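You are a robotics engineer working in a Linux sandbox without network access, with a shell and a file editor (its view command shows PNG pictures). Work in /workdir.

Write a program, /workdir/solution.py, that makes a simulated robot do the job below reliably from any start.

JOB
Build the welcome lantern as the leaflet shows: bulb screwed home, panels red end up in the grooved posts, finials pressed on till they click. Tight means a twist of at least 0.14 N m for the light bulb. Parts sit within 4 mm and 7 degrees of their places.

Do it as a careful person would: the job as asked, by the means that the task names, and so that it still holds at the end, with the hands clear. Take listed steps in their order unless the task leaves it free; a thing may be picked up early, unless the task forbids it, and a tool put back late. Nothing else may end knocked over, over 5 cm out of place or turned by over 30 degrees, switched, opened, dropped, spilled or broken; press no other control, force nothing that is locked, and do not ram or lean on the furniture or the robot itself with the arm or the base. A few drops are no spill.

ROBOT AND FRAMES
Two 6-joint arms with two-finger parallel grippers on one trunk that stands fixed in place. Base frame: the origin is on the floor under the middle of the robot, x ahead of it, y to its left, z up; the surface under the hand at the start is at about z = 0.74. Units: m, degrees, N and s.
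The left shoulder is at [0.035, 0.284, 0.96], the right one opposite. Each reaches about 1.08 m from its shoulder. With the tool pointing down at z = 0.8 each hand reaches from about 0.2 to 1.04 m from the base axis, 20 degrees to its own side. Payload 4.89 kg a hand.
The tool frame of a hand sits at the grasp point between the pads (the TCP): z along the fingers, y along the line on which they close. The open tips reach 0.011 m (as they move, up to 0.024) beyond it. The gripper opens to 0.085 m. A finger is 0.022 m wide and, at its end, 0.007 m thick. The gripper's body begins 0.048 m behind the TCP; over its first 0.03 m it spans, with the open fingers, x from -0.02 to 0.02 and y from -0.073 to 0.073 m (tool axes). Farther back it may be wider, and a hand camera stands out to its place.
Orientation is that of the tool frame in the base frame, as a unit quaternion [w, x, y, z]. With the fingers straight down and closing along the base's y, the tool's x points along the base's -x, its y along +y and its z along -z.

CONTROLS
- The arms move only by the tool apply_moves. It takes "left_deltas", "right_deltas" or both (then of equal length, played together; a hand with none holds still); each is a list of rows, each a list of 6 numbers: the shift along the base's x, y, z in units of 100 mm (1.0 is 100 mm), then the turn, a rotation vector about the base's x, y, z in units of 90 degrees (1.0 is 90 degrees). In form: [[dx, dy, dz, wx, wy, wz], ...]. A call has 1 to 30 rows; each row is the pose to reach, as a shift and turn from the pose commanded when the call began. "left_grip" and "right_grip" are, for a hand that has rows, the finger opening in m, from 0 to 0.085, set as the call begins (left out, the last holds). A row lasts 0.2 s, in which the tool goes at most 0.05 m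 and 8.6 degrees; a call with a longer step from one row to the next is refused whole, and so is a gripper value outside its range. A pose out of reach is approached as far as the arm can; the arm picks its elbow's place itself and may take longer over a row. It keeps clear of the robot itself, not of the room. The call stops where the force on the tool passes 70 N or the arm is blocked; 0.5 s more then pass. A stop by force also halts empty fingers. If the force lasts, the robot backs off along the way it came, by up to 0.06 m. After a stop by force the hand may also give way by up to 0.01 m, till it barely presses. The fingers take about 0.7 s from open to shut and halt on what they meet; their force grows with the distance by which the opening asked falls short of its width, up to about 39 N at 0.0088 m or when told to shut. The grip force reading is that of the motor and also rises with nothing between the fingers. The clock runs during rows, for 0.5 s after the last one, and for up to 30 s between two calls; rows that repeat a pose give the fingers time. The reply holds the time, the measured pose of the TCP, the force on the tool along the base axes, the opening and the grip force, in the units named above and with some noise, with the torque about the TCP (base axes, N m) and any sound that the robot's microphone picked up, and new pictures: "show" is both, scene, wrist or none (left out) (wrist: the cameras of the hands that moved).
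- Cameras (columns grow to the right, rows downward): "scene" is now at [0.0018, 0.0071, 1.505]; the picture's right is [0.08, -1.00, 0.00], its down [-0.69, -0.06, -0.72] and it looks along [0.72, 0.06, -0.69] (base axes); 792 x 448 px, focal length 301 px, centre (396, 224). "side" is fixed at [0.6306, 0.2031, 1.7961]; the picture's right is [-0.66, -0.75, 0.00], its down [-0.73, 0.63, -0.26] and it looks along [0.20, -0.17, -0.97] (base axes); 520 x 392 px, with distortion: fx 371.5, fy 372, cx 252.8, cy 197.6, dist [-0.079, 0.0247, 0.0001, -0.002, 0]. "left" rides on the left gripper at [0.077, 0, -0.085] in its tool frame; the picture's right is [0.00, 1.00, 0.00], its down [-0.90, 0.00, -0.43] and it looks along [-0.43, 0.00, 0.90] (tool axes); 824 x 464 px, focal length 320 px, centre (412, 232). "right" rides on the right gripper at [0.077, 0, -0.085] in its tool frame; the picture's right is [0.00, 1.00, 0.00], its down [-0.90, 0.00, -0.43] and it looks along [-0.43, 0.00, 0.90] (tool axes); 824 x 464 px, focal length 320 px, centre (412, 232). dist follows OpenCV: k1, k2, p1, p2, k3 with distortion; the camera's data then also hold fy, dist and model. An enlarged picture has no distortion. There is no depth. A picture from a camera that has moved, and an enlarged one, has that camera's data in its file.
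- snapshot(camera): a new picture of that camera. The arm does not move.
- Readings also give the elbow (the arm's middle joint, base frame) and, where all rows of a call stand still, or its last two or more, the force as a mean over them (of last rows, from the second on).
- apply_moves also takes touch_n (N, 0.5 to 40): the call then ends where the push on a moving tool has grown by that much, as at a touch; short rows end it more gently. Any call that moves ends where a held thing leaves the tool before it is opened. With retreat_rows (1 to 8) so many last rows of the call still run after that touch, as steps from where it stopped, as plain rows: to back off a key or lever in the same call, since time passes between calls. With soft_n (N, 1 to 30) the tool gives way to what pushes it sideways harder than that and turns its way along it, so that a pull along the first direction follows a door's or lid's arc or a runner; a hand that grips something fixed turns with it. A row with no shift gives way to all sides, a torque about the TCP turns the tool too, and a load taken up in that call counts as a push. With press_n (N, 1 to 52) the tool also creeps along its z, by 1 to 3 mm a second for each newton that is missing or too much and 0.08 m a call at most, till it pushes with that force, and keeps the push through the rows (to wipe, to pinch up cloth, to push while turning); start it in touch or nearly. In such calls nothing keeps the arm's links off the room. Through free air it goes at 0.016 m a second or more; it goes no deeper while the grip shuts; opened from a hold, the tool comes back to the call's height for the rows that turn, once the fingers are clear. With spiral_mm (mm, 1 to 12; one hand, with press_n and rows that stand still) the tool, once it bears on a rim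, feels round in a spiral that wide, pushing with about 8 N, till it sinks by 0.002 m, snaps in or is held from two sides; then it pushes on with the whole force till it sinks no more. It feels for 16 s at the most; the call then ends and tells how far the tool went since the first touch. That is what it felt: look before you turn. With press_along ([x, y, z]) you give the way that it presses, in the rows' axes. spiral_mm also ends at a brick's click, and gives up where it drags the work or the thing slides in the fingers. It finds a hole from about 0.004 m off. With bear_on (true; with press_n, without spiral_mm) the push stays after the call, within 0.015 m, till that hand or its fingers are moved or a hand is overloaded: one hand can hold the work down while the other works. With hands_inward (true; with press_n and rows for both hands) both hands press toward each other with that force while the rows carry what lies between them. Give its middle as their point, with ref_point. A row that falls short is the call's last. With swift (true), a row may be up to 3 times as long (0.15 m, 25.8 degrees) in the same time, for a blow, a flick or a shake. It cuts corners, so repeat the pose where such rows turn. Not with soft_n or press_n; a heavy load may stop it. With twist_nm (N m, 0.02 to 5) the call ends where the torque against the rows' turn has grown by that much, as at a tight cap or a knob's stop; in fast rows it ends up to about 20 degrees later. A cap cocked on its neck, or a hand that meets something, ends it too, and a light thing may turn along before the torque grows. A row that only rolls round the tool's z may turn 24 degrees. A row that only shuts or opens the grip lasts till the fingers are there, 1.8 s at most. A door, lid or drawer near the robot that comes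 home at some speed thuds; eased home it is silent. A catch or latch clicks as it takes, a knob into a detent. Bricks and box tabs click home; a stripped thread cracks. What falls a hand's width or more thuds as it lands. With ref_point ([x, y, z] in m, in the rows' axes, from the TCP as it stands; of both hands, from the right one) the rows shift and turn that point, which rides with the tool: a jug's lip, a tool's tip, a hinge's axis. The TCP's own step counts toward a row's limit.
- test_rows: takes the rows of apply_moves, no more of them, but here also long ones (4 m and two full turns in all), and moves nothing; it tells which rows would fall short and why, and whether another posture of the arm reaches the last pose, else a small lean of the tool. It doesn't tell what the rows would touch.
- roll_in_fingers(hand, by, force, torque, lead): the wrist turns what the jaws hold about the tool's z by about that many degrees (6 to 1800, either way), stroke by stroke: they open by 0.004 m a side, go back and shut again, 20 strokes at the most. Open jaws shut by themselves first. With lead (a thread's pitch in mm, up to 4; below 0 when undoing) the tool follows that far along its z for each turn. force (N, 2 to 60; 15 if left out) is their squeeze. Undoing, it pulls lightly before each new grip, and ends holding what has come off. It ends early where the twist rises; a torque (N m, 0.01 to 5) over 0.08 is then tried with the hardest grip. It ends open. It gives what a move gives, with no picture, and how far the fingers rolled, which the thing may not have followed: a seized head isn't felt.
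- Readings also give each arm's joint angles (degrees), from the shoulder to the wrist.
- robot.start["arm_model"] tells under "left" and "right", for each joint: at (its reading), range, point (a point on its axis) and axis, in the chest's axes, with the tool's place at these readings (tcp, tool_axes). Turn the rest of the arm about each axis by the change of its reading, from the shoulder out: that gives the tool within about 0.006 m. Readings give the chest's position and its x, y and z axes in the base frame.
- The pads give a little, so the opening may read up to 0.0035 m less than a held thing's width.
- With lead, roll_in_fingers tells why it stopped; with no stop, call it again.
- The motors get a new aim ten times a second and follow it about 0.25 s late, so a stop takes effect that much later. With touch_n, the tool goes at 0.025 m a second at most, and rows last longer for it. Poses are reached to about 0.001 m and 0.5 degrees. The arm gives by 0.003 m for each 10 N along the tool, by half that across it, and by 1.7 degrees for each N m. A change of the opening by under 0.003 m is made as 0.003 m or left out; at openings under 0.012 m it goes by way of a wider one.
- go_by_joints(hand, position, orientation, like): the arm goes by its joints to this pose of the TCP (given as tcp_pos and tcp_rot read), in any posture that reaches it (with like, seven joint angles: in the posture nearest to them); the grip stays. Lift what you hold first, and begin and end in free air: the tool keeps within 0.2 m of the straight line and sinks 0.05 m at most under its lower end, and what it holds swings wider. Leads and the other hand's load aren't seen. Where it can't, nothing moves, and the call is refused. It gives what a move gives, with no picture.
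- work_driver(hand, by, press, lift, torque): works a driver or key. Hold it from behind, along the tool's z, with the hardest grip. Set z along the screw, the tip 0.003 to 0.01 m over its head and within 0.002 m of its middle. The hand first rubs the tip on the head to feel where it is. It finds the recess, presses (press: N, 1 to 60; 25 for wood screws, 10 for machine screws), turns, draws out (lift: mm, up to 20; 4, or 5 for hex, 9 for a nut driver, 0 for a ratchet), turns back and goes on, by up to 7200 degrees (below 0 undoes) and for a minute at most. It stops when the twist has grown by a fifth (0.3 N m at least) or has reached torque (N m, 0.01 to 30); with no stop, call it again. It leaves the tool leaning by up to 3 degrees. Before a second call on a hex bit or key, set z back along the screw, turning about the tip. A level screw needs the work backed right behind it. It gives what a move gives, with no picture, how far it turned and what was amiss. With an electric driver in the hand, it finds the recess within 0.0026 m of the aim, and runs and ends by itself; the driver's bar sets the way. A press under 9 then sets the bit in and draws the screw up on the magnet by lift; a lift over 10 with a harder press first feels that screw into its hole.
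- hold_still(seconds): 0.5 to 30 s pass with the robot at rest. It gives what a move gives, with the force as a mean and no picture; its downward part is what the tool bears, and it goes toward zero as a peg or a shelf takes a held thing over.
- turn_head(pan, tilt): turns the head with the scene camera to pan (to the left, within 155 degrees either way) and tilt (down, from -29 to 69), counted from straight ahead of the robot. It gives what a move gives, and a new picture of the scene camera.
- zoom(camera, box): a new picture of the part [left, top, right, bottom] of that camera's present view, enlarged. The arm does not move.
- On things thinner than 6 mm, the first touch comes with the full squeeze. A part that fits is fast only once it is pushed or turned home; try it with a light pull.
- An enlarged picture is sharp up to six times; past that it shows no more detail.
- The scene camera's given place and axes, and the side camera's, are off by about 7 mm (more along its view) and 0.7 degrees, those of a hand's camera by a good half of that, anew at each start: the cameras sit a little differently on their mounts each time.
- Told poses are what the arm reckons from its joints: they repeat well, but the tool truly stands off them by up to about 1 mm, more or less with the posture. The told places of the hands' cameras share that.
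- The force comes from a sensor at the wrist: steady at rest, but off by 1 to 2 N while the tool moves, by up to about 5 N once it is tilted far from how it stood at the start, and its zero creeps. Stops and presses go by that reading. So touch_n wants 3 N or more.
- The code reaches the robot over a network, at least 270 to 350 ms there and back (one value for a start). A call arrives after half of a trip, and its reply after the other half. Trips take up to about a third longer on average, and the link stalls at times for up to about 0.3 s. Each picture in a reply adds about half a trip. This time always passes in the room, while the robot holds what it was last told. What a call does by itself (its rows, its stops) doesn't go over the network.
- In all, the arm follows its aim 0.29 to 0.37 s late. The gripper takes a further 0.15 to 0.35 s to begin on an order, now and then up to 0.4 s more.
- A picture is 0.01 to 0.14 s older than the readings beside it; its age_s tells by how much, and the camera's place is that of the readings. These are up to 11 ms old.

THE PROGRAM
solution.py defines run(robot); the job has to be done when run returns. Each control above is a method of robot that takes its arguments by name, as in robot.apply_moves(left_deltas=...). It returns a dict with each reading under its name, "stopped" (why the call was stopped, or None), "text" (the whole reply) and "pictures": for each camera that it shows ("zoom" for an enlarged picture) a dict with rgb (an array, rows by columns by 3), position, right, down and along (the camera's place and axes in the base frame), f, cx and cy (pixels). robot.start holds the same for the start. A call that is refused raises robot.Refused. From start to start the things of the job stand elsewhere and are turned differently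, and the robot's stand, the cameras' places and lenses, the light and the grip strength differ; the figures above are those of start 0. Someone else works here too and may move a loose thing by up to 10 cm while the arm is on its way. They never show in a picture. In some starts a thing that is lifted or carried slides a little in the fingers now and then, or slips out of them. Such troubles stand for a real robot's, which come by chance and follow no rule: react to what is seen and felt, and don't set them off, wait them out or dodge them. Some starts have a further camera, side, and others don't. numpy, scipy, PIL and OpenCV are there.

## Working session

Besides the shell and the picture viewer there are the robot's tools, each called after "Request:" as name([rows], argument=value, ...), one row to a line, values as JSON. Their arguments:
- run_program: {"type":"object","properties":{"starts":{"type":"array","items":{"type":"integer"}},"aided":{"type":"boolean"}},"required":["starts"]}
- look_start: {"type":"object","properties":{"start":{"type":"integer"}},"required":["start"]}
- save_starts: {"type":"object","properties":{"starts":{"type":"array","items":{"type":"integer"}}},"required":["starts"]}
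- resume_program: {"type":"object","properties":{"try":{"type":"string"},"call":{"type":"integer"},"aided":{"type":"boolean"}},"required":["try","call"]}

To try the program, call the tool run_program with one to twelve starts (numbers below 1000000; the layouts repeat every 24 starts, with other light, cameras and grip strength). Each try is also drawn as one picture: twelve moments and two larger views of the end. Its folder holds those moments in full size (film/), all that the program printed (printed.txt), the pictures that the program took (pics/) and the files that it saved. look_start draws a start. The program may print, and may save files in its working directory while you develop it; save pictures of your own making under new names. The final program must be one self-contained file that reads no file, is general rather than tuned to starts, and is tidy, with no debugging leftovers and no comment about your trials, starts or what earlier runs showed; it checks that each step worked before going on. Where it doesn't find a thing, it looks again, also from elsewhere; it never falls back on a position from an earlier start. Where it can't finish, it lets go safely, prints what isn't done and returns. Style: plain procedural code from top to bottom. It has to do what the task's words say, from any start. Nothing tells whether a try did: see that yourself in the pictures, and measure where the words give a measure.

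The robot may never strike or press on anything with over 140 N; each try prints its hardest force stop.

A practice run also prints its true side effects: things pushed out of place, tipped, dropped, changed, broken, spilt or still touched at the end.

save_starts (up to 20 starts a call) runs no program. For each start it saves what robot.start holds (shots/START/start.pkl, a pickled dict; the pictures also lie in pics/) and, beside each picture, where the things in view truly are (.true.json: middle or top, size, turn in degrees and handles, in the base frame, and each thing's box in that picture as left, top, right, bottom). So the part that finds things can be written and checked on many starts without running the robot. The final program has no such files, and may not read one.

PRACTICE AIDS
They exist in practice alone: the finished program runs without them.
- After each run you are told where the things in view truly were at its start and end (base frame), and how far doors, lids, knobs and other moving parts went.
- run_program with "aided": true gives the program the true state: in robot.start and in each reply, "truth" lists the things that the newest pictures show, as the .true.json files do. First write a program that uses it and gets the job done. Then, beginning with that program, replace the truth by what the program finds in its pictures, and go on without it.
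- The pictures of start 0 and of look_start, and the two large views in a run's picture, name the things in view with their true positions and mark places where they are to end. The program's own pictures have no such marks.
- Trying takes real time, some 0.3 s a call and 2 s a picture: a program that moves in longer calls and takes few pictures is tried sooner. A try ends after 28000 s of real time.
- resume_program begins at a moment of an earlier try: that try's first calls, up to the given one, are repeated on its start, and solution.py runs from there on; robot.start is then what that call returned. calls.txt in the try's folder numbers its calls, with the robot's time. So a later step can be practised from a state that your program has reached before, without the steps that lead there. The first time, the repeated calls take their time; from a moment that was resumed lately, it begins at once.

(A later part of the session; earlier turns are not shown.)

```bash
cd /workdir && sed -n 295,470p dev/p1_core.py; sed -n 119,240p dev/p7_job.py
```

```text
def call(control, **arguments):
    """Uses one of the robot's controls and keeps its readings."""
    try:
        reply = getattr(now["robot"], control)(**arguments)
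    except now["robot"].Refused as refusal:
        raise Trouble(f"{control} was refused: {refusal}") from refusal
    now.update(reply)
    now["clicked"] = now.get("clicked") or any(word in reply["text"] for word in ("heard: snap", "heard: click"))
    if 'heard' in reply['text'] or reply['stopped'] and 'as much as was asked' not in reply['stopped']: log('      >', control, now['t'], reply['stopped'], [l for l in reply['text'].split('\n') if 'heard' in l]) #D
    if 'out of reach' in reply['text']: log(fmt(tool('left') @ DOWN), fmt(tool('right') @ DOWN), '      >', [l[:200] for l in reply['text'].split('\n') if 'out of reach' in l]) #D
    return reply


def tool(hand):
    w, x, y, z = now[hand + "_tcp_rot"]
    T = shift(*now[hand + "_tcp_pos"])
    T[:3, :3] = Rotation.from_quat([x, y, z, w]).as_matrix()
    return T


def opening(hand):
    return float(now[hand + "_width"])


def play(hand, poses, grip=None, **options):
    """Runs through these poses, one a row. Returns why the robot stopped early, or None."""
    for first in range(0, len(poses), 30):
        start = tool(hand)
        steps = [difference(start, T) for T in poses[first:first + 30]]
        arguments = {hand + "_deltas": [[float(v) for v in np.r_[d * 10, w / 90]] for d, w in steps]}
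        if grip is not None and first == 0:
            arguments[hand + "_grip"] = float(grip)
        stopped = call("apply_moves", **arguments, **options)["stopped"]
        if hand in held and ("left the tool" in (stopped or "") or opening(hand) < now["held width"] / 2):
            log('SLIP', held[hand][0], 'at', fmt(tool(hand) @ held[hand][1]), 'after', round(now['t'] - now['t grip'], 1), 's') #D
            raise Trouble(f"the {kind_of(held.pop(hand)[0])} slipped out of the fingers")
        if "would meet the other arm" in now["text"]:
            raise InTheWay("the arms are in each other's way")
        if stopped:
            return stopped
    return None


def between(A, B, step):
    """Poses from A to B, at most step and 6 degrees apart."""
    d, w = difference(A, B)
    n = int(max(np.linalg.norm(d) / step, np.linalg.norm(w) / 6)) + 1
    return [at(A[:3, 3] + d * k / n, turn(w, k / n) @ A) for k in range(1, n + 1)]


def straight(hand, goal, step=0.02, rest=1, grip=None, **options):
    """A straight move with rows of at most that length, then some rows of rest."""
    return play(hand, between(tool(hand), goal, step) + [goal] * rest, grip, **options)


def settle(hand, goal):
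    """Takes up what the arm still lacks of a pose in free air."""
    for _ in range(3):
        distance, angle = apart(tool(hand), goal)
        if distance < 0.0003 and angle < 0.15:
            return
        straight(hand, goal)


def set_grip(hand, width):
    play(hand, [tool(hand)] * 4, width)


def hazard(points):
    """How bad it would be to lose a load at these points: high up, near the table's edge or over the lantern's opening."""
    inward = abs(apply(inv(things["base"]), points)[..., :2]).max(-1) if "base" in things else 1
    return 10 * (points[..., 2] - TABLE) + 30 * rise(-inland(points), -0.14, 0) ** 2 + 6 * rise(-inward, -0.065, -0.045)


def through(*corners):
    """Postures in small steps from one of these to the next."""
    return np.vstack([np.linspace(p, q, int(np.max(abs(q - p) * [70, 100, 100, 25, 25, 15])) + 2)
                      for p, q in zip(corners, corners[1:])])


def ways_out(hand, q, width, load):
    """Short ways from a posture into the open: straight on, or after a step aside, raised, and then to some side."""
    def via(q, up, pan=0.0, back=0.0):
        height = min(q[2] + up, 0.6)
        return np.r_[q[0] + pan, min(max(q[1] - back, 0.25), np.sqrt(ARM_SPAN ** 2 - height ** 2)), height, q[3:]]

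    near = np.array([via(q, 0.01, pan, back) for pan in (0, -0.04, 0.04) for back in (0, -0.03, 0.03)])
    aside = near[clearance(hand, near, width, load=load, grazing=True).argmax()]
    sides = [(0, 0), (0, 0.12)] if load is None else list(itertools.product((0, -0.12, 0.12), (0, -0.08, 0.08)))
    return [through(q, p, via(p, up), via(p, up, *side))
            for p in (q, aside) for up in (0, 0.02, 0.05, 0.09, 0.15, 0.23, 0.32) for side in sides]


def route(hand, goal, width):
    """Postures along a short free way to the goal; with a load, along the one with the least hazard."""
    first, last = posture(hand, tool(hand))[0], posture(hand, goal)[0]
    load = bulk_balls(*held[hand]) if hand in held else None
    ends = clearance(hand, np.array([first, last]), width, load=load)
    centre = np.zeros((1, 3)) if load is None else load[:, :3].mean(0, keepdims=True)

    def cost(path):
        weights = 1 if load is None else 1 + hazard(path[..., 1:, :])
        return (np.linalg.norm(np.diff(path, axis=-2), axis=-1) * weights).sum(-1)

    def shortfall(Q):
        path = arm_links(hand, Q)[0][:, :3, 3]
        wanted = np.minimum(ends[0] + 0.3 * np.linalg.norm(path - tool(hand)[:3, 3], axis=1),
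                            ends[1] + 0.3 * np.linalg.norm(path - goal[:3, 3], axis=1))
        room = clearance(hand, Q, width, load=load)
        if wrist_bend(Q).max() > 271 or room.min() < min(0.008, ends.min() - 0.001):
            return np.inf
        return max((np.minimum(wanted - 0.003, 0.03) - room).max(), 0)

    legs = [ways_out(hand, q, width, load) for q in (first, last)]
    leaving, arriving = [[placed(arm_links(hand, Q)[0], centre)[:, 0] for Q in ways] for ways in legs]
    crossings = np.linspace(np.array([path[-1] for path in leaving])[:, None], [path[-1] for path in arriving], 9, axis=2)
    costs = cost(crossings) + np.add.outer([1.2 * cost(path) for path in leaving], [1.2 * cost(path) for path in arriving])
    if load is not None:
        lower_half = min(np.ptp(apply(T, load[:, :3])[:, 2]) for T in (tool(hand), goal)) / 2
        costs += 2 * (distance_to_things(crossings[:, :, 1:-1] - lower_half * Z) < 0.03).any(2)
    leg_shortfall = functools.cache(lambda end, k: shortfall(legs[end][k]))
    best, offered, checks = (np.inf, None), 0, 0
    for i, j in zip(*np.unravel_index(np.argsort(costs, axis=None, kind="stable"), costs.shape)):
        offered += leg_shortfall(0, i) < best[0] and leg_shortfall(1, j) < best[0]
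        # The longer the search lasts, the more of the ways on offer are passed over.
        if offered > checks + checks ** 2 // 60:
            crossing, checks = through(legs[0][i][-1], legs[1][j][-1]), checks + 1
            worst = max(shortfall(crossing[::2]), leg_shortfall(0, i), leg_shortfall(1, j))
            if worst < best[0]:
                best = (worst, np.vstack([legs[0][i], crossing, legs[1][j][::-1]]))
        if best[0] == 0:
            break
    if best[1] is None:
        raise Trouble("no free way for the " + hand + " hand")
    return best[1]


def travel(hand, goal, grip=None):
    """Takes the hand through free air to a pose; more slowly with a load that is heavy, or would roll far if it fell."""
    step = 0.02 if hand in held and kind_of(held[hand][0]) in ("base", "bulb", "finial") else 0.036
    if not within_reach(posture(hand, goal), ARM_SPAN + 0.005)[0]:
        raise Trouble("a pose is out of reach")
    poses = np.concatenate([[tool(hand)], arm_links(hand, route(hand, goal, max(opening(hand), grip or 0)))[0]])
    pieces = [difference(A, B) for A, B in zip(poses, poses[1:])]
    clock = np.cumsum([0] + [max(np.linalg.norm(d) / step, np.linalg.norm(w) / 7.5, 1e-6) for d, w in pieces])
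    ease = [0.3, 0.9] if clock[-1] > 2 else []
    times = np.linspace(sum(ease[1:]), clock[-1] - sum(ease[1:]), int(clock[-1] - 2 * sum(ease[1:])) + 2)[1:]
    rows = []
    for t in ease + list(times) + [clock[-1] - e for e in ease[:1]]:
        k = min(np.searchsorted(clock, t, side="right"), len(pieces)) - 1
        part = (t - clock[k]) / (clock[k + 1] - clock[k])
        rows.append(at(poses[k][:3, 3] + pieces[k][0] * part, turn(pieces[k][1], part) @ poses[k]))
    stopped = play(hand, rows + [goal] * 2, grip)
    distance, angle = apart(tool(hand), goal)
    if stopped:
        raise Trouble(f"the {hand} hand did not arrive: {stopped}")
    if distance > 0.008 or angle > 3:
        if distance < 0.06 and apart(goal, parked(hand))[0] > 0.1:
            barred.append(posture(hand, goal)[0])
        raise Trouble(f"the {hand} hand fell short of its goal")


def park(hand):
    if apart(tool(hand), parked(hand))[0] > 0.02:
        travel(hand, parked(hand))
def get_to_know_the_table():
    """Finds the large things, calibrates both hands' cameras on the base, and then finds everything."""
    views = look_round(tries["survey"] > 1)
    things.clear()
    locate(views, NAMES[:5])
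    for hand in SIDE:
        calibrate(hand)
    B = things["base"]
    things.clear()
    locate(views, NAMES)
    place_base(B if apart(B, things["base"])[0] < 0.01 else things["base"])


def look_again():
    """Finds what is lost, and what may have been pushed."""
    views = look_round(True)
    for name in [name for name in LARGE_THINGS if name in things and name not in mounted]:
        things[name], share = best_fit(name, [things[name]], views, UPRIGHT, (0.003, 0.003, 0, 0, 0, 3), (X, Y), 0.006)
        log('  still there?', name, fmt(things[name]), round(share, 2)) #D
        if share < 0.62:
            del things[name]
    lost = [name for name in NAMES if name not in things and kind_of(name) in PLACES and name not in mounted]
    for name in small_loose_parts():
        del things[name]
    if "base" not in things:
        for name in mounted:
            things.pop(name, None)
        locate(views, ["base"])
        done.discard("base")
    place_base(min((things["base"] @ Q for Q in QUARTERS), key=lambda B: apart(B, now["base was"])[1]))
    locate(views, NAMES, lost)


def next_step(last):
    """The next thing to do, as (title, function, arguments); None when all is done."""
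    if "survey" not in done:
        return "survey", get_to_know_the_table, ()
    search = "search", look_again, ()
    if "base" not in things or last == "trouble" or last != "search" and any(name not in things for name in NAMES):
        return search
    if "base" not in done and not mounted and farthest(things["base"][:3, 3]) > 0.79 and tries["base"] < 8:
        return "base", bring_base_near, ()
    for kind in ORDER:
        now["turn"] = kind
        names = [name for name in NAMES if kind_of(name) == kind]
        for name in names:
            if name in mounted and f"{name} fast" not in done and kind in ("bulb", "finial"):
                return (f"{name} fast", tighten_bulb, ()) if kind == "bulb" else (f"{name} fast", press_finial, (name,))
        loose = [name for name in names if name in things and name not in mounted]
        if loose:
            name = min(loose, key=lambda name: (not seat_of(name), tries[name] // 4))
            return name, mount, (name,)
        if any(name not in things for name in names):
            return search
    return None


def feel_along(hand, goal):
    """A gentle straight move that goes as far as it can."""
    with contextlib.suppress(Trouble):
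        straight(hand, goal, 0.006, touch_n=5 if hand in held else 10)


def come_clear():
    """Puts back what a hand holds, or else lowers it onto what is under it, and draws both hands away."""
    for hand in SIDE:
        if hand not in held and opening(hand) < 0.08 and tool(hand)[2, 3] < TABLE + 0.35:
            feel_along(hand, shift(z=0.01) @ tool(hand) @ STANDOFF)
    for hand, (name, _) in list(held.items()):
        with contextlib.suppress(Trouble):
            park(OTHER[hand])
            put_back(hand)
        if hand in held:
            feel_along(hand, shift(z=-0.25) @ tool(hand))
        if hand in held:
            with contextlib.suppress(Trouble):
                let_go(hand)
            del things[name]
    for hand in SIDE:
        try:
            park(hand)
        except Trouble:
            feel_along(hand, shift(z=0.02) @ tool(hand) @ STANDOFF)


def run(robot):
    """Takes the steps in the leaflet's order. After a trouble it comes clear, looks round anew and tries again."""
    now.update(robot.start, robot=robot, table=shift(0.45, 0, TABLE))
    if RESUME: load_state(robot, RESUME) #D
    title = None
    while (step := next_step(title)) and tries[step[0]] < (30 if step[0] == "search" else 12):
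        title, action, arguments = step
        tries[title] += 1
        log('=====', title, now['t']) #D
        try:
            action(*arguments)
            done.add(title)
        except (Trouble, LookupError, ValueError) as trouble:
            if not isinstance(trouble, Trouble): log(__import__("traceback").format_exc()) #D
            print(f"{title}: {trouble}")
            log('TROUBLE', title, trouble); call('zoom', camera='scene', box=[236, 90, 556, 290]) #D
            come_clear()
            title = "trouble"
    come_clear()
    call('zoom', camera='scene', box=[296, 140, 496, 280]) #D
    undone = [name for name in NAMES if kind_of(name) in ORDER
              and (name not in mounted or kind_of(name) in ("bulb", "finial") and f"{name} fast" not in done)]
    print("Not done: " + ", ".join(undone) if undone else "The lantern is built.")
```

```bash
cd /workdir && ls runs/040_start108/pics | sed -n 55,75p; cat dev/dbg.py | head -90
```

```text
092_zoom.json
092_zoom.png
108_zoom.json
108_zoom.png
111_zoom.json
111_zoom.png
113_zoom.json
113_zoom.png
115_zoom.json
115_zoom.png
128_zoom.json
128_zoom.png
129_zoom.json
129_zoom.png
130_zoom.json
130_zoom.png
131_zoom.json
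131_zoom.png
141_zoom.json
141_zoom.png
142_zoom.json


# ---- development only
import pickle, time
def log(*a):
    with open('log.txt', 'a') as f: print(*a, file=f)
def rep(h, tag=''):
    log(tag, 't', now['t'], 'pos', now[h + '_tcp_pos'], 'F', now[h + '_force'], 'T', now[h + '_torque'], 'w', now[h + '_width'], 'gf', now[h + '_grip_force'], [l for l in now['text'].split('\n') if not l.startswith(('left_', 'right_', 't:', 'chest', 'head', 'left joints', 'right joints'))])
def truth(name):
    return [(t['centre'], t['yaw'], t['tilt']) for t in now.get('truth', []) if name in t['name']]
def begin(robot):
    now['robot'] = robot; now.update(robot.start)
def keep(name, reply):
    for k, p in reply['pictures'].items():
        q = dict(p); q['rgb'] = cv2.imencode('.png', p['rgb'])[1]
        pickle.dump(dict(q, truth=reply.get('truth')), open(f'{name}_{k}.pkl', 'wb'))
def overlay(view, items):
    im = np.clip(view['rgb'][..., ::-1], 0, 255).astype(np.uint8).copy()
    for name, T in items:
        pts, _ = outline(view, name, T)
        for u in project(view, apply(T, pts)):
            cv2.circle(im, tuple(int(a) for a in np.round((u - 0.5) * 16)), 18, (0, 255, 0), -1, cv2.LINE_AA, 4)
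    return im
def fmt(T):
    return '(%.3f %.3f %.3f) yaw %.0f lean %.0f>%.0f' % (*T[:3, 3], heading(T[:3, 0]), lean(T), heading(T[:3, 2]))
def keepview(view, tag):
    now['nv'] = now.get('nv', 0) + 1
    v = {k: x for k, x in view.items() if k not in ('tone', 'rgb') and isinstance(k, str)}
    v['jpg'] = cv2.imencode('.png', view['rgb'].astype(np.uint8))[1]; v['truth'] = now.get('truth'); v['held'] = dict(held)
    pickle.dump(v, open('v%03d_%s.pkl' % (now['nv'], tag.replace(' ', '')), 'wb'))
def show(view, items, tag):
    keepview(view, tag)
    cv2.imwrite('o%03d_%s.jpg' % (now['nv'], tag.replace(' ', '')), overlay(view, items))
def scene(P, k=6):
    c = now['scam']; d = np.array(P) - c['position']; z = d @ c['along']
    u, v = 396 + c['f'] * (d @ c['right']) / z, 224 + c['f'] * (d @ c['down']) / z
    call('zoom', camera='scene', box=[float(a) for a in (u - 396 / k, v - 224 / k, u + 396 / k, v + 224 / k)])
K0 = {'left': [0, -.0013, .003, -.0033, -.0019, -.0039], 'right': [-.0002, -.00302, -.00622, .00132, .00065, .00348]}
def cal0():
    for h, k in K0.items(): mount_error[h] = nudge(np.r_[k[:3], -np.degrees(k[3:])])
def nearest_truth(name, T, views=None):
    c = [t for t in (sum((v.get('truth') or [] for v in views), []) if views else now.get('truth') or []) if t['name'].endswith(kind_of(name))]
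    if not c: return ''
    m = apply(T, {'post': (0, 0, -.064), 'bulb': (0, 0, -.0145), 'base': (0, 0, -.002)}.get(kind_of(name), BULK[kind_of(name)][0][0]))
    t = min(c, key=lambda t: np.linalg.norm(np.array(t['centre']) - m))
    return 'err %s yaw %s tilt %s' % (((m - t['centre']) * 1000).round().astype(int), int(t['yaw']), t['tilt'])
def note(tag, hand, view, items, share):
    view = dict(view, around=dict(view['around'], **dict(items)))
    show(view, items, tag)
    log('%3d t%4.0f' % (now['nv'], now['t']), tag, hand, fmt(items[0][1]) if items else '', 'share %.2f' % share, nearest_truth(*items[0]) if items else '')
RESUME = None
def save_state(tag):
    pickle.dump(dict(things=things, mounted=mounted, held=held, mount_error=mount_error, done=done, t=now['t'],
                     now={k: now[k] for k in ('table', 'table top', 'turn', 'taken from', 'held width', 't grip', 'base was') if k in now}), open(f'state_{tag}.pkl', 'wb'))
def load_state(robot, path):
    begin(robot); s = pickle.load(open(path, 'rb'))
    for k in ('things', 'mounted', 'held', 'mount_error'): globals()[k].update(s[k])
    now.update(s['now']); done.update(s['done']); place_base(things['base'])
_call, _come_clear = call, come_clear
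def call(control, **a):
    reply = _call(control, **a); now['ncall'] = now.get('ncall', 0) + 1; return reply
def come_clear():
    _come_clear(); call('hold_still', seconds=0.5); save_state(now['ncall']); log('STATE', now['ncall'], now['t'])
def true_pose(kind):
    return [(np.round(t['centre'], 4).tolist(), t['yaw'], t['tilt']) for t in now.get('truth', []) if t['name'].endswith(kind)]
def force(hand):
    return np.array(now[hand + "_force"], float)
```

```bash
cd /workdir && ls runs/040_start108/pics | grep -E "^2[3-5]" | grep png; python3 - <<'E'
import cv2, numpy as np, glob, pickle
fs=sorted(glob.glob('runs/040_start108/pics/24[3-9]_*.png'))
print(fs)
ims=[cv2.resize(cv2.imread(f),(792,448)) for f in fs[:2]]
cv2.imwrite('/tmp/m.png',np.vstack(ims))
for k in range(59,65):
    v=pickle.load(open(glob.glob('runs/040_start108/v%03d*'%k)[0],'rb'))
    print(k,[(np.round(t['centre'],3).tolist(),t['tilt']) for t in v['truth'] if 'post' in t['name']])
E
```

```text
233_zoom.png
234_zoom.png
237_zoom.png
239_zoom.png
242_zoom.png
253_zoom.png
254_zoom.png
255_zoom.png
256_zoom.png
[]Traceback (most recent call last):
  File "<stdin>", line 5, in <module>
    return _nx.concatenate(arrs, 0, dtype=dtype, casting=casting)
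           ~~~~~~~~~~~~~~~^^^^^^^^^^^^^^^^^^^^^^^^^^^^^^^^^^^^^^^
ValueError: need at least one array to concatenate
```

View /tmp/m.png

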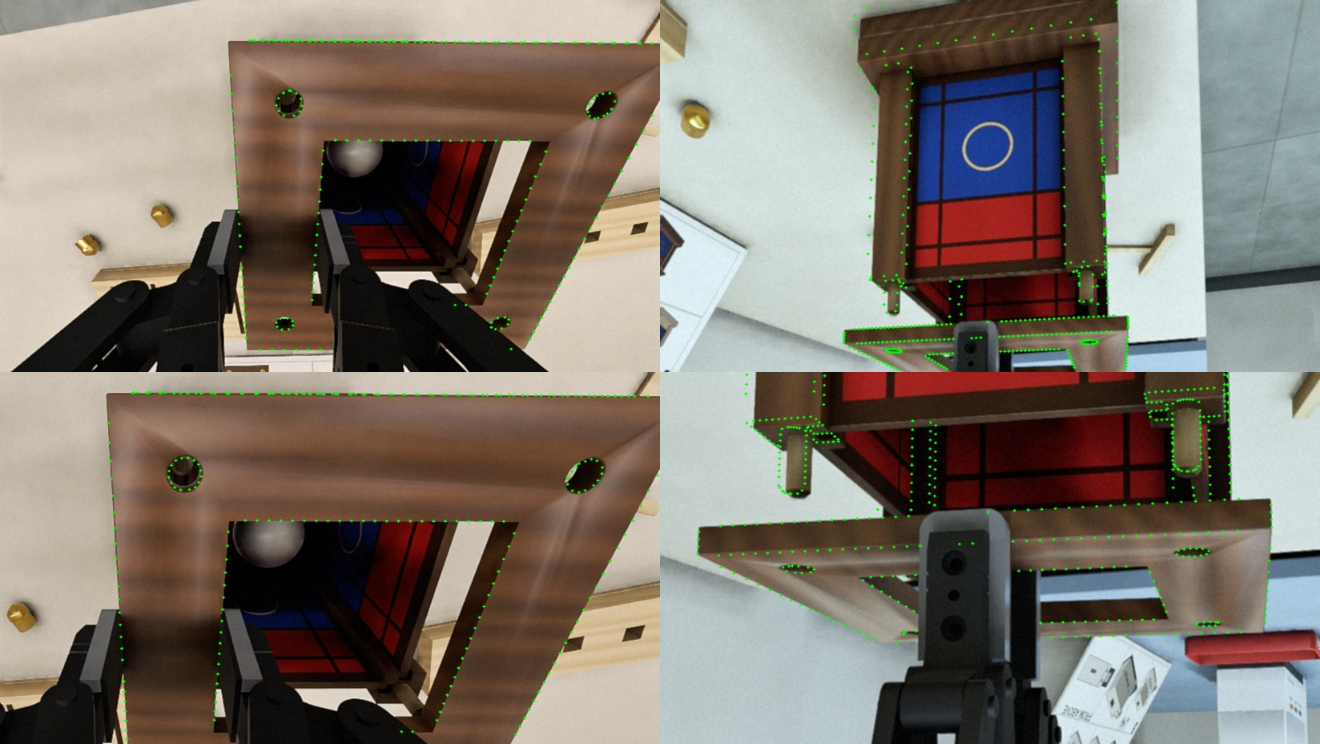

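```bash
cd /workdir && ls runs/040_start108/pics | grep png | tr '\n' ' '; python3 - <<'E'
import cv2, numpy as np, glob, pickle, json
for f in sorted(glob.glob('runs/040_start108/pics/*_zoom.json')):
    j=json.load(open(f))
    if j['position'][2]>1.4: print(f, j['position'])
for k in range(58,65):
    v=pickle.load(open(glob.glob('runs/040_start108/v%03d*'%k)[0],'rb'))
    print(k,[(np.round(t['centre'],3).tolist(),t['tilt']) for t in v['truth'] if 'post' in t['name']])
E
```

```text
000_left.png 000_right.png 000_scene.png 000_side.png 004_left.png 007_left.png 010_left.png 014_right.png 017_right.png 020_right.png 025_zoom.png 027_zoom.png 030_zoom.png 032_zoom.png 036_zoom.png 039_zoom.png 044_zoom.png 046_zoom.png 049_zoom.png 053_zoom.png 056_zoom.png 060_zoom.png 064_zoom.png 067_zoom.png 069_zoom.png 088_zoom.png 090_zoom.png 092_zoom.png 108_zoom.png 111_zoom.png 113_zoom.png 115_zoom.png 128_zoom.png 129_zoom.png 130_zoom.png 131_zoom.png 141_zoom.png 142_zoom.png 145_zoom.png 149_zoom.png 151_zoom.png 165_zoom.png 166_zoom.png 167_zoom.png 168_zoom.png 172_zoom.png 173_zoom.png 174_zoom.png 175_zoom.png 184_zoom.png 185_zoom.png 200_zoom.png 202_zoom.png 205_zoom.png 207_zoom.png 210_zoom.png 221_zoom.png 222_zoom.png 223_zoom.png 224_zoom.png 233_zoom.png 234_zoom.png 237_zoom.png 239_zoom.png 242_zoom.png 253_zoom.png 254_zoom.png 255_zoom.png 256_zoom.png 265_zoom.png 266_zoom.png 269_zoom.png 271_zoom.png 273_zoom.png 284_zoom.png 289_left.png 291_left.png 294_left.png 297_right.png 299_right.png 301_right.png 305_zoom.png 306_zoom.png 310_left.png 312_left.png 314_left.png 317_right.png 319_right.png 322_right.png 325_zoom.png 327_zoom.png 328_zoom.png 332_left.png 334_left.png 337_left.png 340_right.png 342_right.png 344_right.png 347_zoom.png 350_zoom.png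 352_zoom.png 363_zoom.png 364_zoom.png 365_zoom.png 366_zoom.png 374_zoom.png 375_zoom.png 379_left.png 381_left.png 383_left.png 386_right.png 388_right.png 390_right.png 394_zoom.png 396_zoom.png 397_zoom.png 401_left.png 403_left.png 405_left.png 408_right.png 410_right.png 412_right.png 416_left.png 418_left.png 420_left.png 423_right.png 425_right.png 427_right.png 431_left.png 433_left.png 435_left.png 438_right.png 440_right.png 442_right.png 445_left.png 447_left.png 450_left.png 453_right.png 455_right.png 457_right.png 460_zoom.png 461_zoom.png 465_left.png 467_left.png 470_left.png 473_right.png 475_right.png 477_right.png 480_left.png 482_left.png 484_left.png 487_right.png 489_right.png 492_right.png 495_left.png 497_left.png 499_left.png 502_right.png 504_right.png 506_right.png 510_left.png 512_left.png 514_left.png 517_right.png 519_right.png 521_right.png 524_zoom.png 525_zoom.png 529_left.png 531_left.png 534_left.png 537_right.png 539_right.png 541_right.png 544_left.png 546_left.png 548_left.png 551_right.png 553_right.png 555_right.png 559_zoom.png 560_zoom.png 564_left.png 566_left.png 568_left.png 571_right.png 573_right.png 575_right.png 578_zoom.png 579_zoom.png 583_left.png 585_left.png 588_left.png 591_right.png 593_right.png 595_right.png 598_zoom.png 599_zoom.png 603_left.png 605_left.png 607_left.png 610_right.png 612_right.png 614_right.png 618_left.png 620_left.png 622_left.png 625_right.png 627_right.png 629_right.png 632_zoom.png 634_zoom.png 635_zoom.png 639_left.png 641_left.png 644_left.png 647_right.png 649_right.png 651_right.png 654_zoom.png 656_zoom.png 657_zoom.png 661_left.png 663_left.png 665_left.png 668_right.png 670_right.png 672_right.png 676_zoom.png 677_zoom.png 681_left.png 683_left.png 685_left.png 688_right.png 690_right.png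 692_right.png 695_zoom.png runs/040_start108/pics/284_zoom.json [0.0023, 0.0068, 1.5057]
runs/040_start108/pics/306_zoom.json [0.0022, 0.0068, 1.5057]
runs/040_start108/pics/328_zoom.json [0.0022, 0.0068, 1.5057]
runs/040_start108/pics/397_zoom.json [0.0022, 0.0068, 1.5057]
runs/040_start108/pics/461_zoom.json [0.0022, 0.0068, 1.5057]
runs/040_start108/pics/525_zoom.json [0.0022, 0.0068, 1.5057]
runs/040_start108/pics/560_zoom.json [0.0022, 0.0068, 1.5057]
runs/040_start108/pics/579_zoom.json [0.0022, 0.0068, 1.5057]
runs/040_start108/pics/599_zoom.json [0.0022, 0.0068, 1.5057]
runs/040_start108/pics/635_zoom.json [0.0022, 0.0068, 1.5057]
runs/040_start108/pics/657_zoom.json [0.0022, 0.0068, 1.5057]
runs/040_start108/pics/677_zoom.json [0.0022, 0.0068, 1.5057]
runs/040_start108/pics/695_zoom.json [0.0022, 0.0068, 1.5057]
58 [([0.664, -0.063, 0.836], 0), ([0.885, 0.265, 0.828], 0), ([0.879, 0.215, 0.828], 0), ([0.646, 0.046, 0.836], 0)]
59 [([0.664, -0.063, 0.836], 0), ([0.885, 0.265, 0.828], 0), ([0.608, 0.598, 0.01], 90), ([0.646, 0.046, 0.836], 0)]
60 [([0.664, -0.063, 0.836], 0), ([0.885, 0.265, 0.828], 0), ([0.608, 0.598, 0.01], 90), ([0.646, 0.046, 0.836], 0)]
61 [([0.664, -0.063, 0.836], 0), ([0.885, 0.265, 0.828], 0), ([0.608, 0.598, 0.01], 90), ([0.646, 0.046, 0.836], 0)]
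62 [([0.664, -0.063, 0.836], 0), ([0.885, 0.265, 0.828], 0), ([0.608, 0.598, 0.01], 90), ([0.646, 0.046, 0.836], 0)]
63 [([0.664, -0.063, 0.836], 0), ([0.885, 0.265, 0.828], 0), ([0.608, 0.598, 0.01], 90), ([0.646, 0.046, 0.836], 0)]
64 [([0.664, -0.063, 0.836], 0), ([0.885, 0.265, 0.828], 0), ([0.608, 0.598, 0.01], 90), ([0.646, 0.046, 0.836], 0)]
```

```bash
cd /workdir && python3 - <<'E'
import cv2, numpy as np, glob, pickle, json
ims=[cv2.resize(cv2.imread('runs/040_start108/pics/'+f),(792,448)) for f in ('284_zoom.png','289_left.png')]
cv2.imwrite('/tmp/m.png',np.hstack(ims))
print(json.load(open('runs/040_start108/pics/289_left.json')))
E
sed -n 255,294p dev/p1_core.py; sed -n 318,345p dev/p4_finding.py; sed -n 136,200p dev/p5_handling.py
```

```text
{'position': [0.612, 0.3808, 1.2117], 'right': [-0.0073, 1.0, 0.0001], 'down': [0.9045, 0.0065, 0.4265], 'along': [0.4265, 0.0031, -0.9045], 'f': 320.4, 'cx': 412.0, 'cy': 232.0, 'age_s': 0.024}


def distance_to_table(points):
    return np.maximum(points[..., 2] - TABLE, -inland(points))


def parked(hand):
    return at((0.42, 0.58 * SIDE[hand], 1.1), pointing())


def arm_balls(hand, T, width=0.085):
    """The whole arm as balls in the base frame, with its tool at T."""
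    balls, links = gripper_balls(width), arm_links(hand, posture(hand, T))[1][0]
    return np.vstack([np.c_[apply(T, balls[:, :3]), balls[:, 3]], np.c_[links, np.full(len(links), 0.06)]])


def clearance(hand, Q, width, ignore=(), load=None, grazing=False, other=None):
    """For each posture, the room left round the arm, the gripper and the load (balls in the tool frame).

    With grazing, fingers and load may come close to the table. The other arm counts where it is now, or with
    its tool at the pose given.
    """
    if not len(Q):
        return np.zeros(0)
    T, links = arm_links(hand, Q)
    balls = gripper_balls(width) if load is None else np.vstack([gripper_balls(width), load])
    centres = np.concatenate([placed(T, balls[:, :3]), links], 1)
    radii = np.r_[balls[:, 3], np.full(links.shape[1], 0.07)]
    stout = radii > 0.011
    room = np.min([distance_to_things(centres, ignore) - radii,
                   np.hypot(centres[..., 0], centres[..., 1]) - TRUNK - radii,
                   (distance_to_table(centres) - radii) * np.where(grazing & ~stout, 6, 1)], (0, 2))
    arm = arm_balls(OTHER[hand], tool(OTHER[hand]) if other is None else other)
    arm = arm[arm[:, 3] > 0.011]
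    gaps = (cdist(centres[:, stout].reshape(-1, 3), arm[:, :3]) - arm[:, 3]).min(1).reshape(len(Q), -1) - radii[stout]
    return np.minimum(room, gaps.min(1) - 0.05)


# ---------------------------------------------------------------- moving



def look_round(again):
    """Pictures of the whole table from both hands; when it is done again, from somewhat other places."""
    views = []
    for hand, side in SIDE.items():
        park(OTHER[hand])
        for x, y, z, yaw, tilt, roll in LOOKOUTS:
            spot = np.array([x, y * side, z]) + again * chance.uniform((-0.05, -0.06, -0.03), (0, 0.06, 0))
            travel(hand, at(spot, pointing(yaw * side, tilt) @ turn(Z, roll * side)), 0.085)
            views.append(take_picture(hand))
            keepview(views[-1], 'survey') #D
            views[-1]['truth'] = now.get('truth') #D
        park(hand)
    return views
# ---------------------------------------------------------------- picking up and putting down

def pick_up(hand, name, grip):
    """From the standoff: closes the fingers on the part and lifts it."""
    kind = kind_of(name)
    near = grip @ shift(z=-0.02)
    touched = straight(hand, near, 0.008, touch_n=6)
    if not touched:
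        settle(hand, near)
        touched = straight(hand, grip, 0.004, touch_n=6)
    if touched: log('   touched', (inv(grip) @ tool(hand))[:3, 3].round(4), force(hand)) #D
    if touched and apart(tool(hand), grip)[0] < 0.0035:
        touched = straight(hand, shift(z=0.0015) @ tool(hand))
    if not touched:
        set_grip(hand, 0)
    log('   closed on', name, opening(hand), now[hand + '_grip_force'], force(hand), 'off', (inv(grip) @ tool(hand))[:3, 3].round(4)); now['t grip'] = now['t'] #D
    if touched or not 0.6 * WIDTH[kind] < opening(hand) < WIDTH[kind] + (0.008 if kind == "finial" else 0.002):
        bad_grips.append(grip)
        set_grip(hand, gap_for(name))
        straight(hand, grip @ STANDOFF)
        raise Trouble(f"the fingers did not close on the {kind}")
    T = things.pop(name)
    now.update({"taken from": T, "held width": WIDTH[kind]})
    held[hand] = (name, shift(*(inv(tool(hand)) @ grip)[:3, 3] * [1, 0, 1]) @ inv(grip) @ T)
    straight(hand, shift(z=LIFT.get(kind, 0.015)) @ tool(hand), 0.006)


def nearer_hand(name):
    return min(SIDE, key=lambda hand: np.linalg.norm(things[name][:3, 3] - shoulder(hand)))


def take(name, goals, hover, askew=False):
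    """Goes to a part, measures it and picks it up. Returns the hand, or None if no grip leads to a goal."""
    plan = choose(name, goals(), hover, askew)
    hand = plan[0] if plan else nearer_hand(name)
    for _ in SIDE:
        views = inspect(hand, name)
        if name == "bulb" and things[name][2, 3] < TABLE + 0.005:
            raise Trouble("the bulb stands on its head, where it cannot be taken safely")
        plan = choose(name, goals(), hover, askew, [hand]) or choose(name, goals(), hover, askew, [OTHER[hand]])
        if plan is None or plan[0] == hand:
            break
        hand = plan[0]
    if plan is None:
        return None
    park(OTHER[hand])
    travel(hand, plan[1] @ STANDOFF, gap_for(name))
    views.append(take_picture(hand, extent(name, things[name])))
    examine(name, views)
    grip = min(grips_for(name, things[name], askew)[0], key=lambda G: np.dot(apart(G, plan[1]), (1, 0.002)))
    log('   grip', name, hand, fmt(grip @ DOWN), np.round(apart(grip, plan[1]), 4)) #D
    distance, angle = apart(grip, plan[1])
    if distance > 0.012 or angle > 15:
        raise Trouble(f"the {kind_of(name)} has moved")
    straight(hand, grip @ STANDOFF)
    pick_up(hand, name, grip)
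    return hand


def let_go(hand):
    name, grip = held.pop(hand)
    things[name] = tool(hand) @ grip
    set_grip(hand, gap_for(name))
    straight(hand, tool(hand) @ STANDOFF, 0.008)
```

View /tmp/m.png

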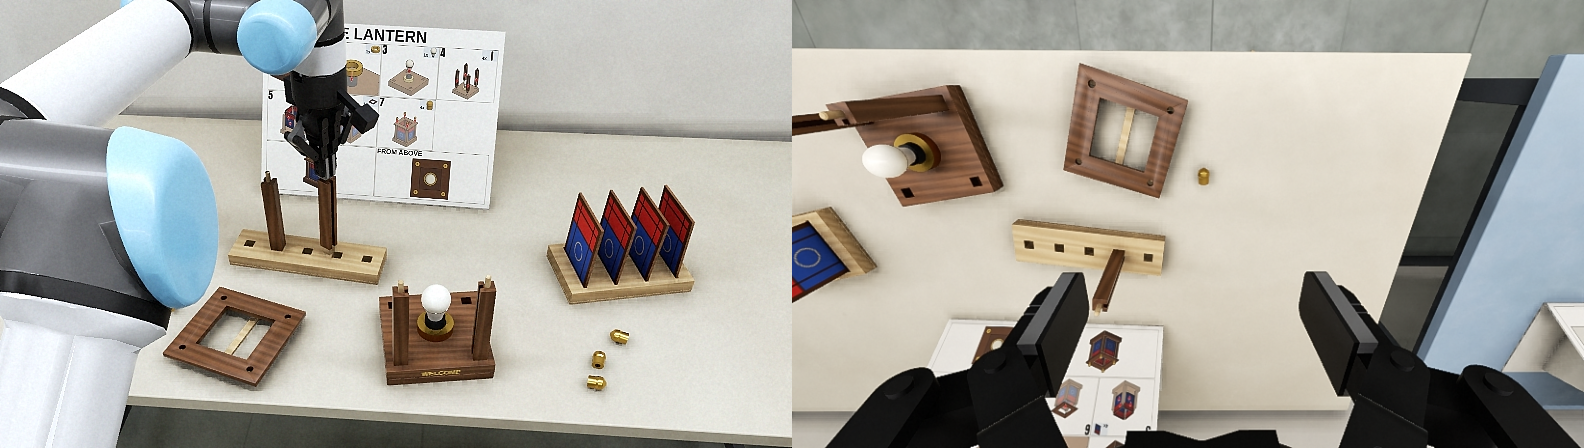

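```bash
cd /workdir && sed -n 1,135p dev/p5_handling.py | grep -v '#D$'
```

```text
# ---------------------------------------------------------------- choosing grips

STANDOFF = shift(z=-0.045)
SPINS = [turn(Z, a) for a in range(0, 360, 15)]
QUARTERS = [turn(Z, a) for a in range(0, 360, 90)]
# Round parts: the point that the pads take. Others: all such points, as poses with z toward the hand, and their costs.
GRIP_POINT = {"base": (0, 0, 0.016), "ring": (0, 0, 0.007), "bulb": (0, 0, 0), "finial": (0, 0, 0.016)}
HOLDS = {
    "post": [(shift(z=-depth) @ Q, 25 * (depth - 0.02)) for depth in (0.02, 0.045, 0.07, 0.1) for Q in QUARTERS],
    "panel": [(shift(z=-0.064) @ turn(Y, a) @ shift(x, 0, half - 0.012) @ Q, 25 * abs(x))
              for a, half in ((0, 0.064), (90, 0.049), (180, 0.064), (270, 0.049))
              for x in (0, -0.025, 0.025) for Q in QUARTERS[::2]],
    "frame": [(R @ shift(x, -0.0585, -0.004) @ Q, 25 * abs(x))
              for R in QUARTERS for x in (0, -0.018, 0.018) for Q in QUARTERS[::2]],
}
# How far the fingers may reach below the point that they take, and how far the tool may lean.
UNDERREACH = {"base": 0.012, "ring": 0.005, "bulb": 0.013, "post": 0.008, "panel": 0.012, "frame": 0.0032,
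              "finial": 0.0078}
STEEPEST = {"post": 92, "panel": 98}
# How far a part is lifted to come free, and how high over its place it is lined up.
LIFT = {"post": 0.025, "panel": 0.03}
HOVER = {"ring": 0.038, "bulb": 0.02, "post": 0.027, "panel": 0.156, "frame": 0.03, "finial": 0.021}
# How far from its final height a part may be when it counts as put in.
SEATED = {"ring": 0.004, "bulb": 0.005, "post": 0.004, "panel": 0.004, "frame": 0.004, "finial": 0.007}
# Where a part is aimed, beside its measured place, in one attempt after the other.
AIMS = [(0, 0), (0, 0), (0.0008, 0), (0, 0.0008), (-0.0008, 0), (0, -0.0008), (0, 0)]
# For each place in the lantern, the poses in which a part may sit there, in the base's own frame.
PLACES = {
    "ring": [SPINS],
    "bulb": [[shift(z=0.068) @ S for S in SPINS]],
    "post": [[Q @ shift(-0.055, -0.055, 0.13)] for Q in QUARTERS],
    "panel": [[Q @ shift(0, -0.055, 0.128) @ S for S in QUARTERS[::2]] for Q in QUARTERS],
    "frame": [[shift(z=0.138) @ Q for Q in QUARTERS]],
    "finial": [[Q @ shift(-0.055, -0.055, 0.138) @ S for S in SPINS] for Q in QUARTERS],
}


def gap_for(name):
    return WIDTH[kind_of(name)] + (0.014 if kind_of(name) in ("finial", "post") else 0.02)


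def grips_for(name, T, askew=False):
    """Tool poses that hold the part at T, and a cost for each. With askew it may sit slanted or off centre."""
    kind = kind_of(name)
    tilts = np.arange(-120, 121, 7.5) if kind == "post" else np.arange(-60, 61, 7.5)
    if kind in HOLDS:
        choices = [(T @ H @ pointing(0, tilt), cost + min(abs(tilt) / 60, 1) ** 2)
                   for H, cost in HOLDS[kind] for tilt in tilts]
    else:
        point, axis = apply(T, GRIP_POINT[kind]), T[:3, 2]
        along = heading(axis) if 20 < lean(T) < 160 else 0
        choices = [at(point, pointing(along + yaw, tilt)) for yaw in range(0, 360, 15) for tilt in tilts]
        limit = {"finial": 1.1, "bulb": 0.5, "ring": 0.35}.get(kind, 0.1) if askew else 0.1
        offsets = lattice((0, -0.006, 0.006), [0], (0, -0.005)) if askew else [(0, 0, 0)]
        choices = [(G @ shift(*offset), 2 * slant + (0.7 < slant < 0.99) + 200 * np.linalg.norm(offset))
                   for G in choices if (slant := abs(G[:3, 1] @ axis)) < limit for offset in offsets]
    grips, costs = map(np.array, zip(*choices))
    lowest = 0.011 * (abs(grips[:, 2, 0]) + abs(grips[:, 2, 2]))
    raised = np.maximum(lowest - np.minimum(UNDERREACH[kind], grips[:, 2, 3] - TABLE - 0.003), 0)
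    grips[:, :3, 3] += raised[:, None] * unit(Z - grips[:, 2:3, 1] * grips[:, :3, 1])
    grips = grips @ shift(z=0.011 - fingertip(WIDTH[kind] - 0.002))
    if kind in ("bulb", "finial") and lean(T) > 30:
        costs = costs + ((grips @ turn(Y, -38))[:, :3, 2] @ T[:3, 2]) ** 4
    for G in bad_grips:
        alike = (np.linalg.norm(grips[:, :3, 3] - G[:3, 3], axis=1) < 0.012) & (grips[:, :3, 2] @ G[:3, 2] > 0.98)
        costs = costs + 1.5 * (alike & (abs(grips[:, :3, 1] @ G[:3, 1]) > 0.9))
    body = gripper_balls(gap_for(name))
    body = body[body[:, 2] < -0.04]
    clear = (distance_to(placed(grips, body[:, :3]), name, T) - body[:, 3]).min(1) > 0.002
    return grips[clear], costs[clear]


def strain(hand, T, steepest=62):
    """How awkward tool poses are for the arm; infinite where they are out of its reach."""
    Q = posture(hand, T)
    stretch, swing, roll = np.hypot(Q[:, 1], Q[:, 2]), np.degrees(Q[:, 4]), np.degrees(Q[:, 5])
    tilt = lean(np.reshape(T, (-1, 4, 4)) @ DOWN)
    cost = (tilt / 45) ** 2 + (np.maximum(stretch - 0.76, 0) / 0.045) ** 2 + (swing / 70) ** 4 + (roll / 170) ** 4
    cost += 2 * rise(SIDE[hand] * swing, 50, 56)
    return np.where(within_reach(Q) & (tilt < steepest), cost, np.inf)


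def crowding(hand, T, width, ignore):
    """A cost for how close the hand comes to things at these poses, open and on its way in."""
    room = np.min([clearance(hand, posture(hand, U), width, ignore, grazing=True, other=parked(OTHER[hand]))
                   for U in (T, T @ shift(z=-0.025))], 0)
    return np.where(room > 0.0008, (np.maximum(0.009 - room, 0) / 0.004) ** 2, np.inf)


def awkwardness(hand, T, width, ignore, steepest=62):
    """Strain and crowding together."""
    costs = strain(hand, T, steepest)
    costs[np.isfinite(costs)] += crowding(hand, T[np.isfinite(costs)], width, ignore)
    return costs


def choose(name, goals, hover, askew=False, hands=tuple(SIDE)):
    """The best hand, grip and goal (its index) for taking a part to one of the goals, given as (pose, cost)."""
    if not goals:
        return None
    kind, best = kind_of(name), (np.inf, None)
    poses, extra = map(np.array, zip(*goals))
    for hand in hands:
        # A part may have turned a little in the fingers, so the tool may lean more once it is held.
        steepest = STEEPEST.get(kind, 72 if hand in held else 62)
        if hand in held:
            grips, costs, T = tool(hand)[None], np.zeros(1), tool(hand) @ held[hand][1]
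        else:
            T = things[name]
            grips, costs = grips_for(name, T, askew)
            costs = costs + sum(weight * strain(hand, poses, steepest) for weight, poses in (
                (1, grips), (0.05, grips @ STANDOFF), (0.05, shift(z=LIFT.get(kind, 0.015)) @ grips)))
            costs += 2 * max(-SIDE[hand] * T[1, 3], 0)
            grips, costs = grips[costs < np.inf], costs[costs < np.inf]
            if len(grips):
                costs += crowding(hand, grips, gap_for(name), [name, "spacer"] if kind == "frame" else [name])
        cheapest = np.argsort(costs)[:min(np.isfinite(costs).sum(), 400)]
        grips, costs = grips[cheapest], costs[cheapest]
        if not len(grips):
            continue
        ends = (poses[None] @ inv(T) @ grips[:, None]).reshape(-1, 4, 4)
        total = (costs[:, None] + extra).ravel() + sum(strain(hand, shift(z=z) @ ends, steepest) for z in (0, hover)) / 2
        order = np.argsort(total)
        for batch in np.array_split(order[:min(np.isfinite(total).sum(), 2000)], 10):
            if len(batch) and total[batch[0]] < best[0]:
                ignore = [name, "base"] if kind == "ring" else [name]
                cost = total[batch] + crowding(hand, ends[batch], gap_for(name), ignore)
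                if cost.min() < best[0]:
                    k = batch[cost.argmin()]
                    best = (cost.min(), (hand, grips[k // len(poses)], k % len(poses)))
    return best[1]
```

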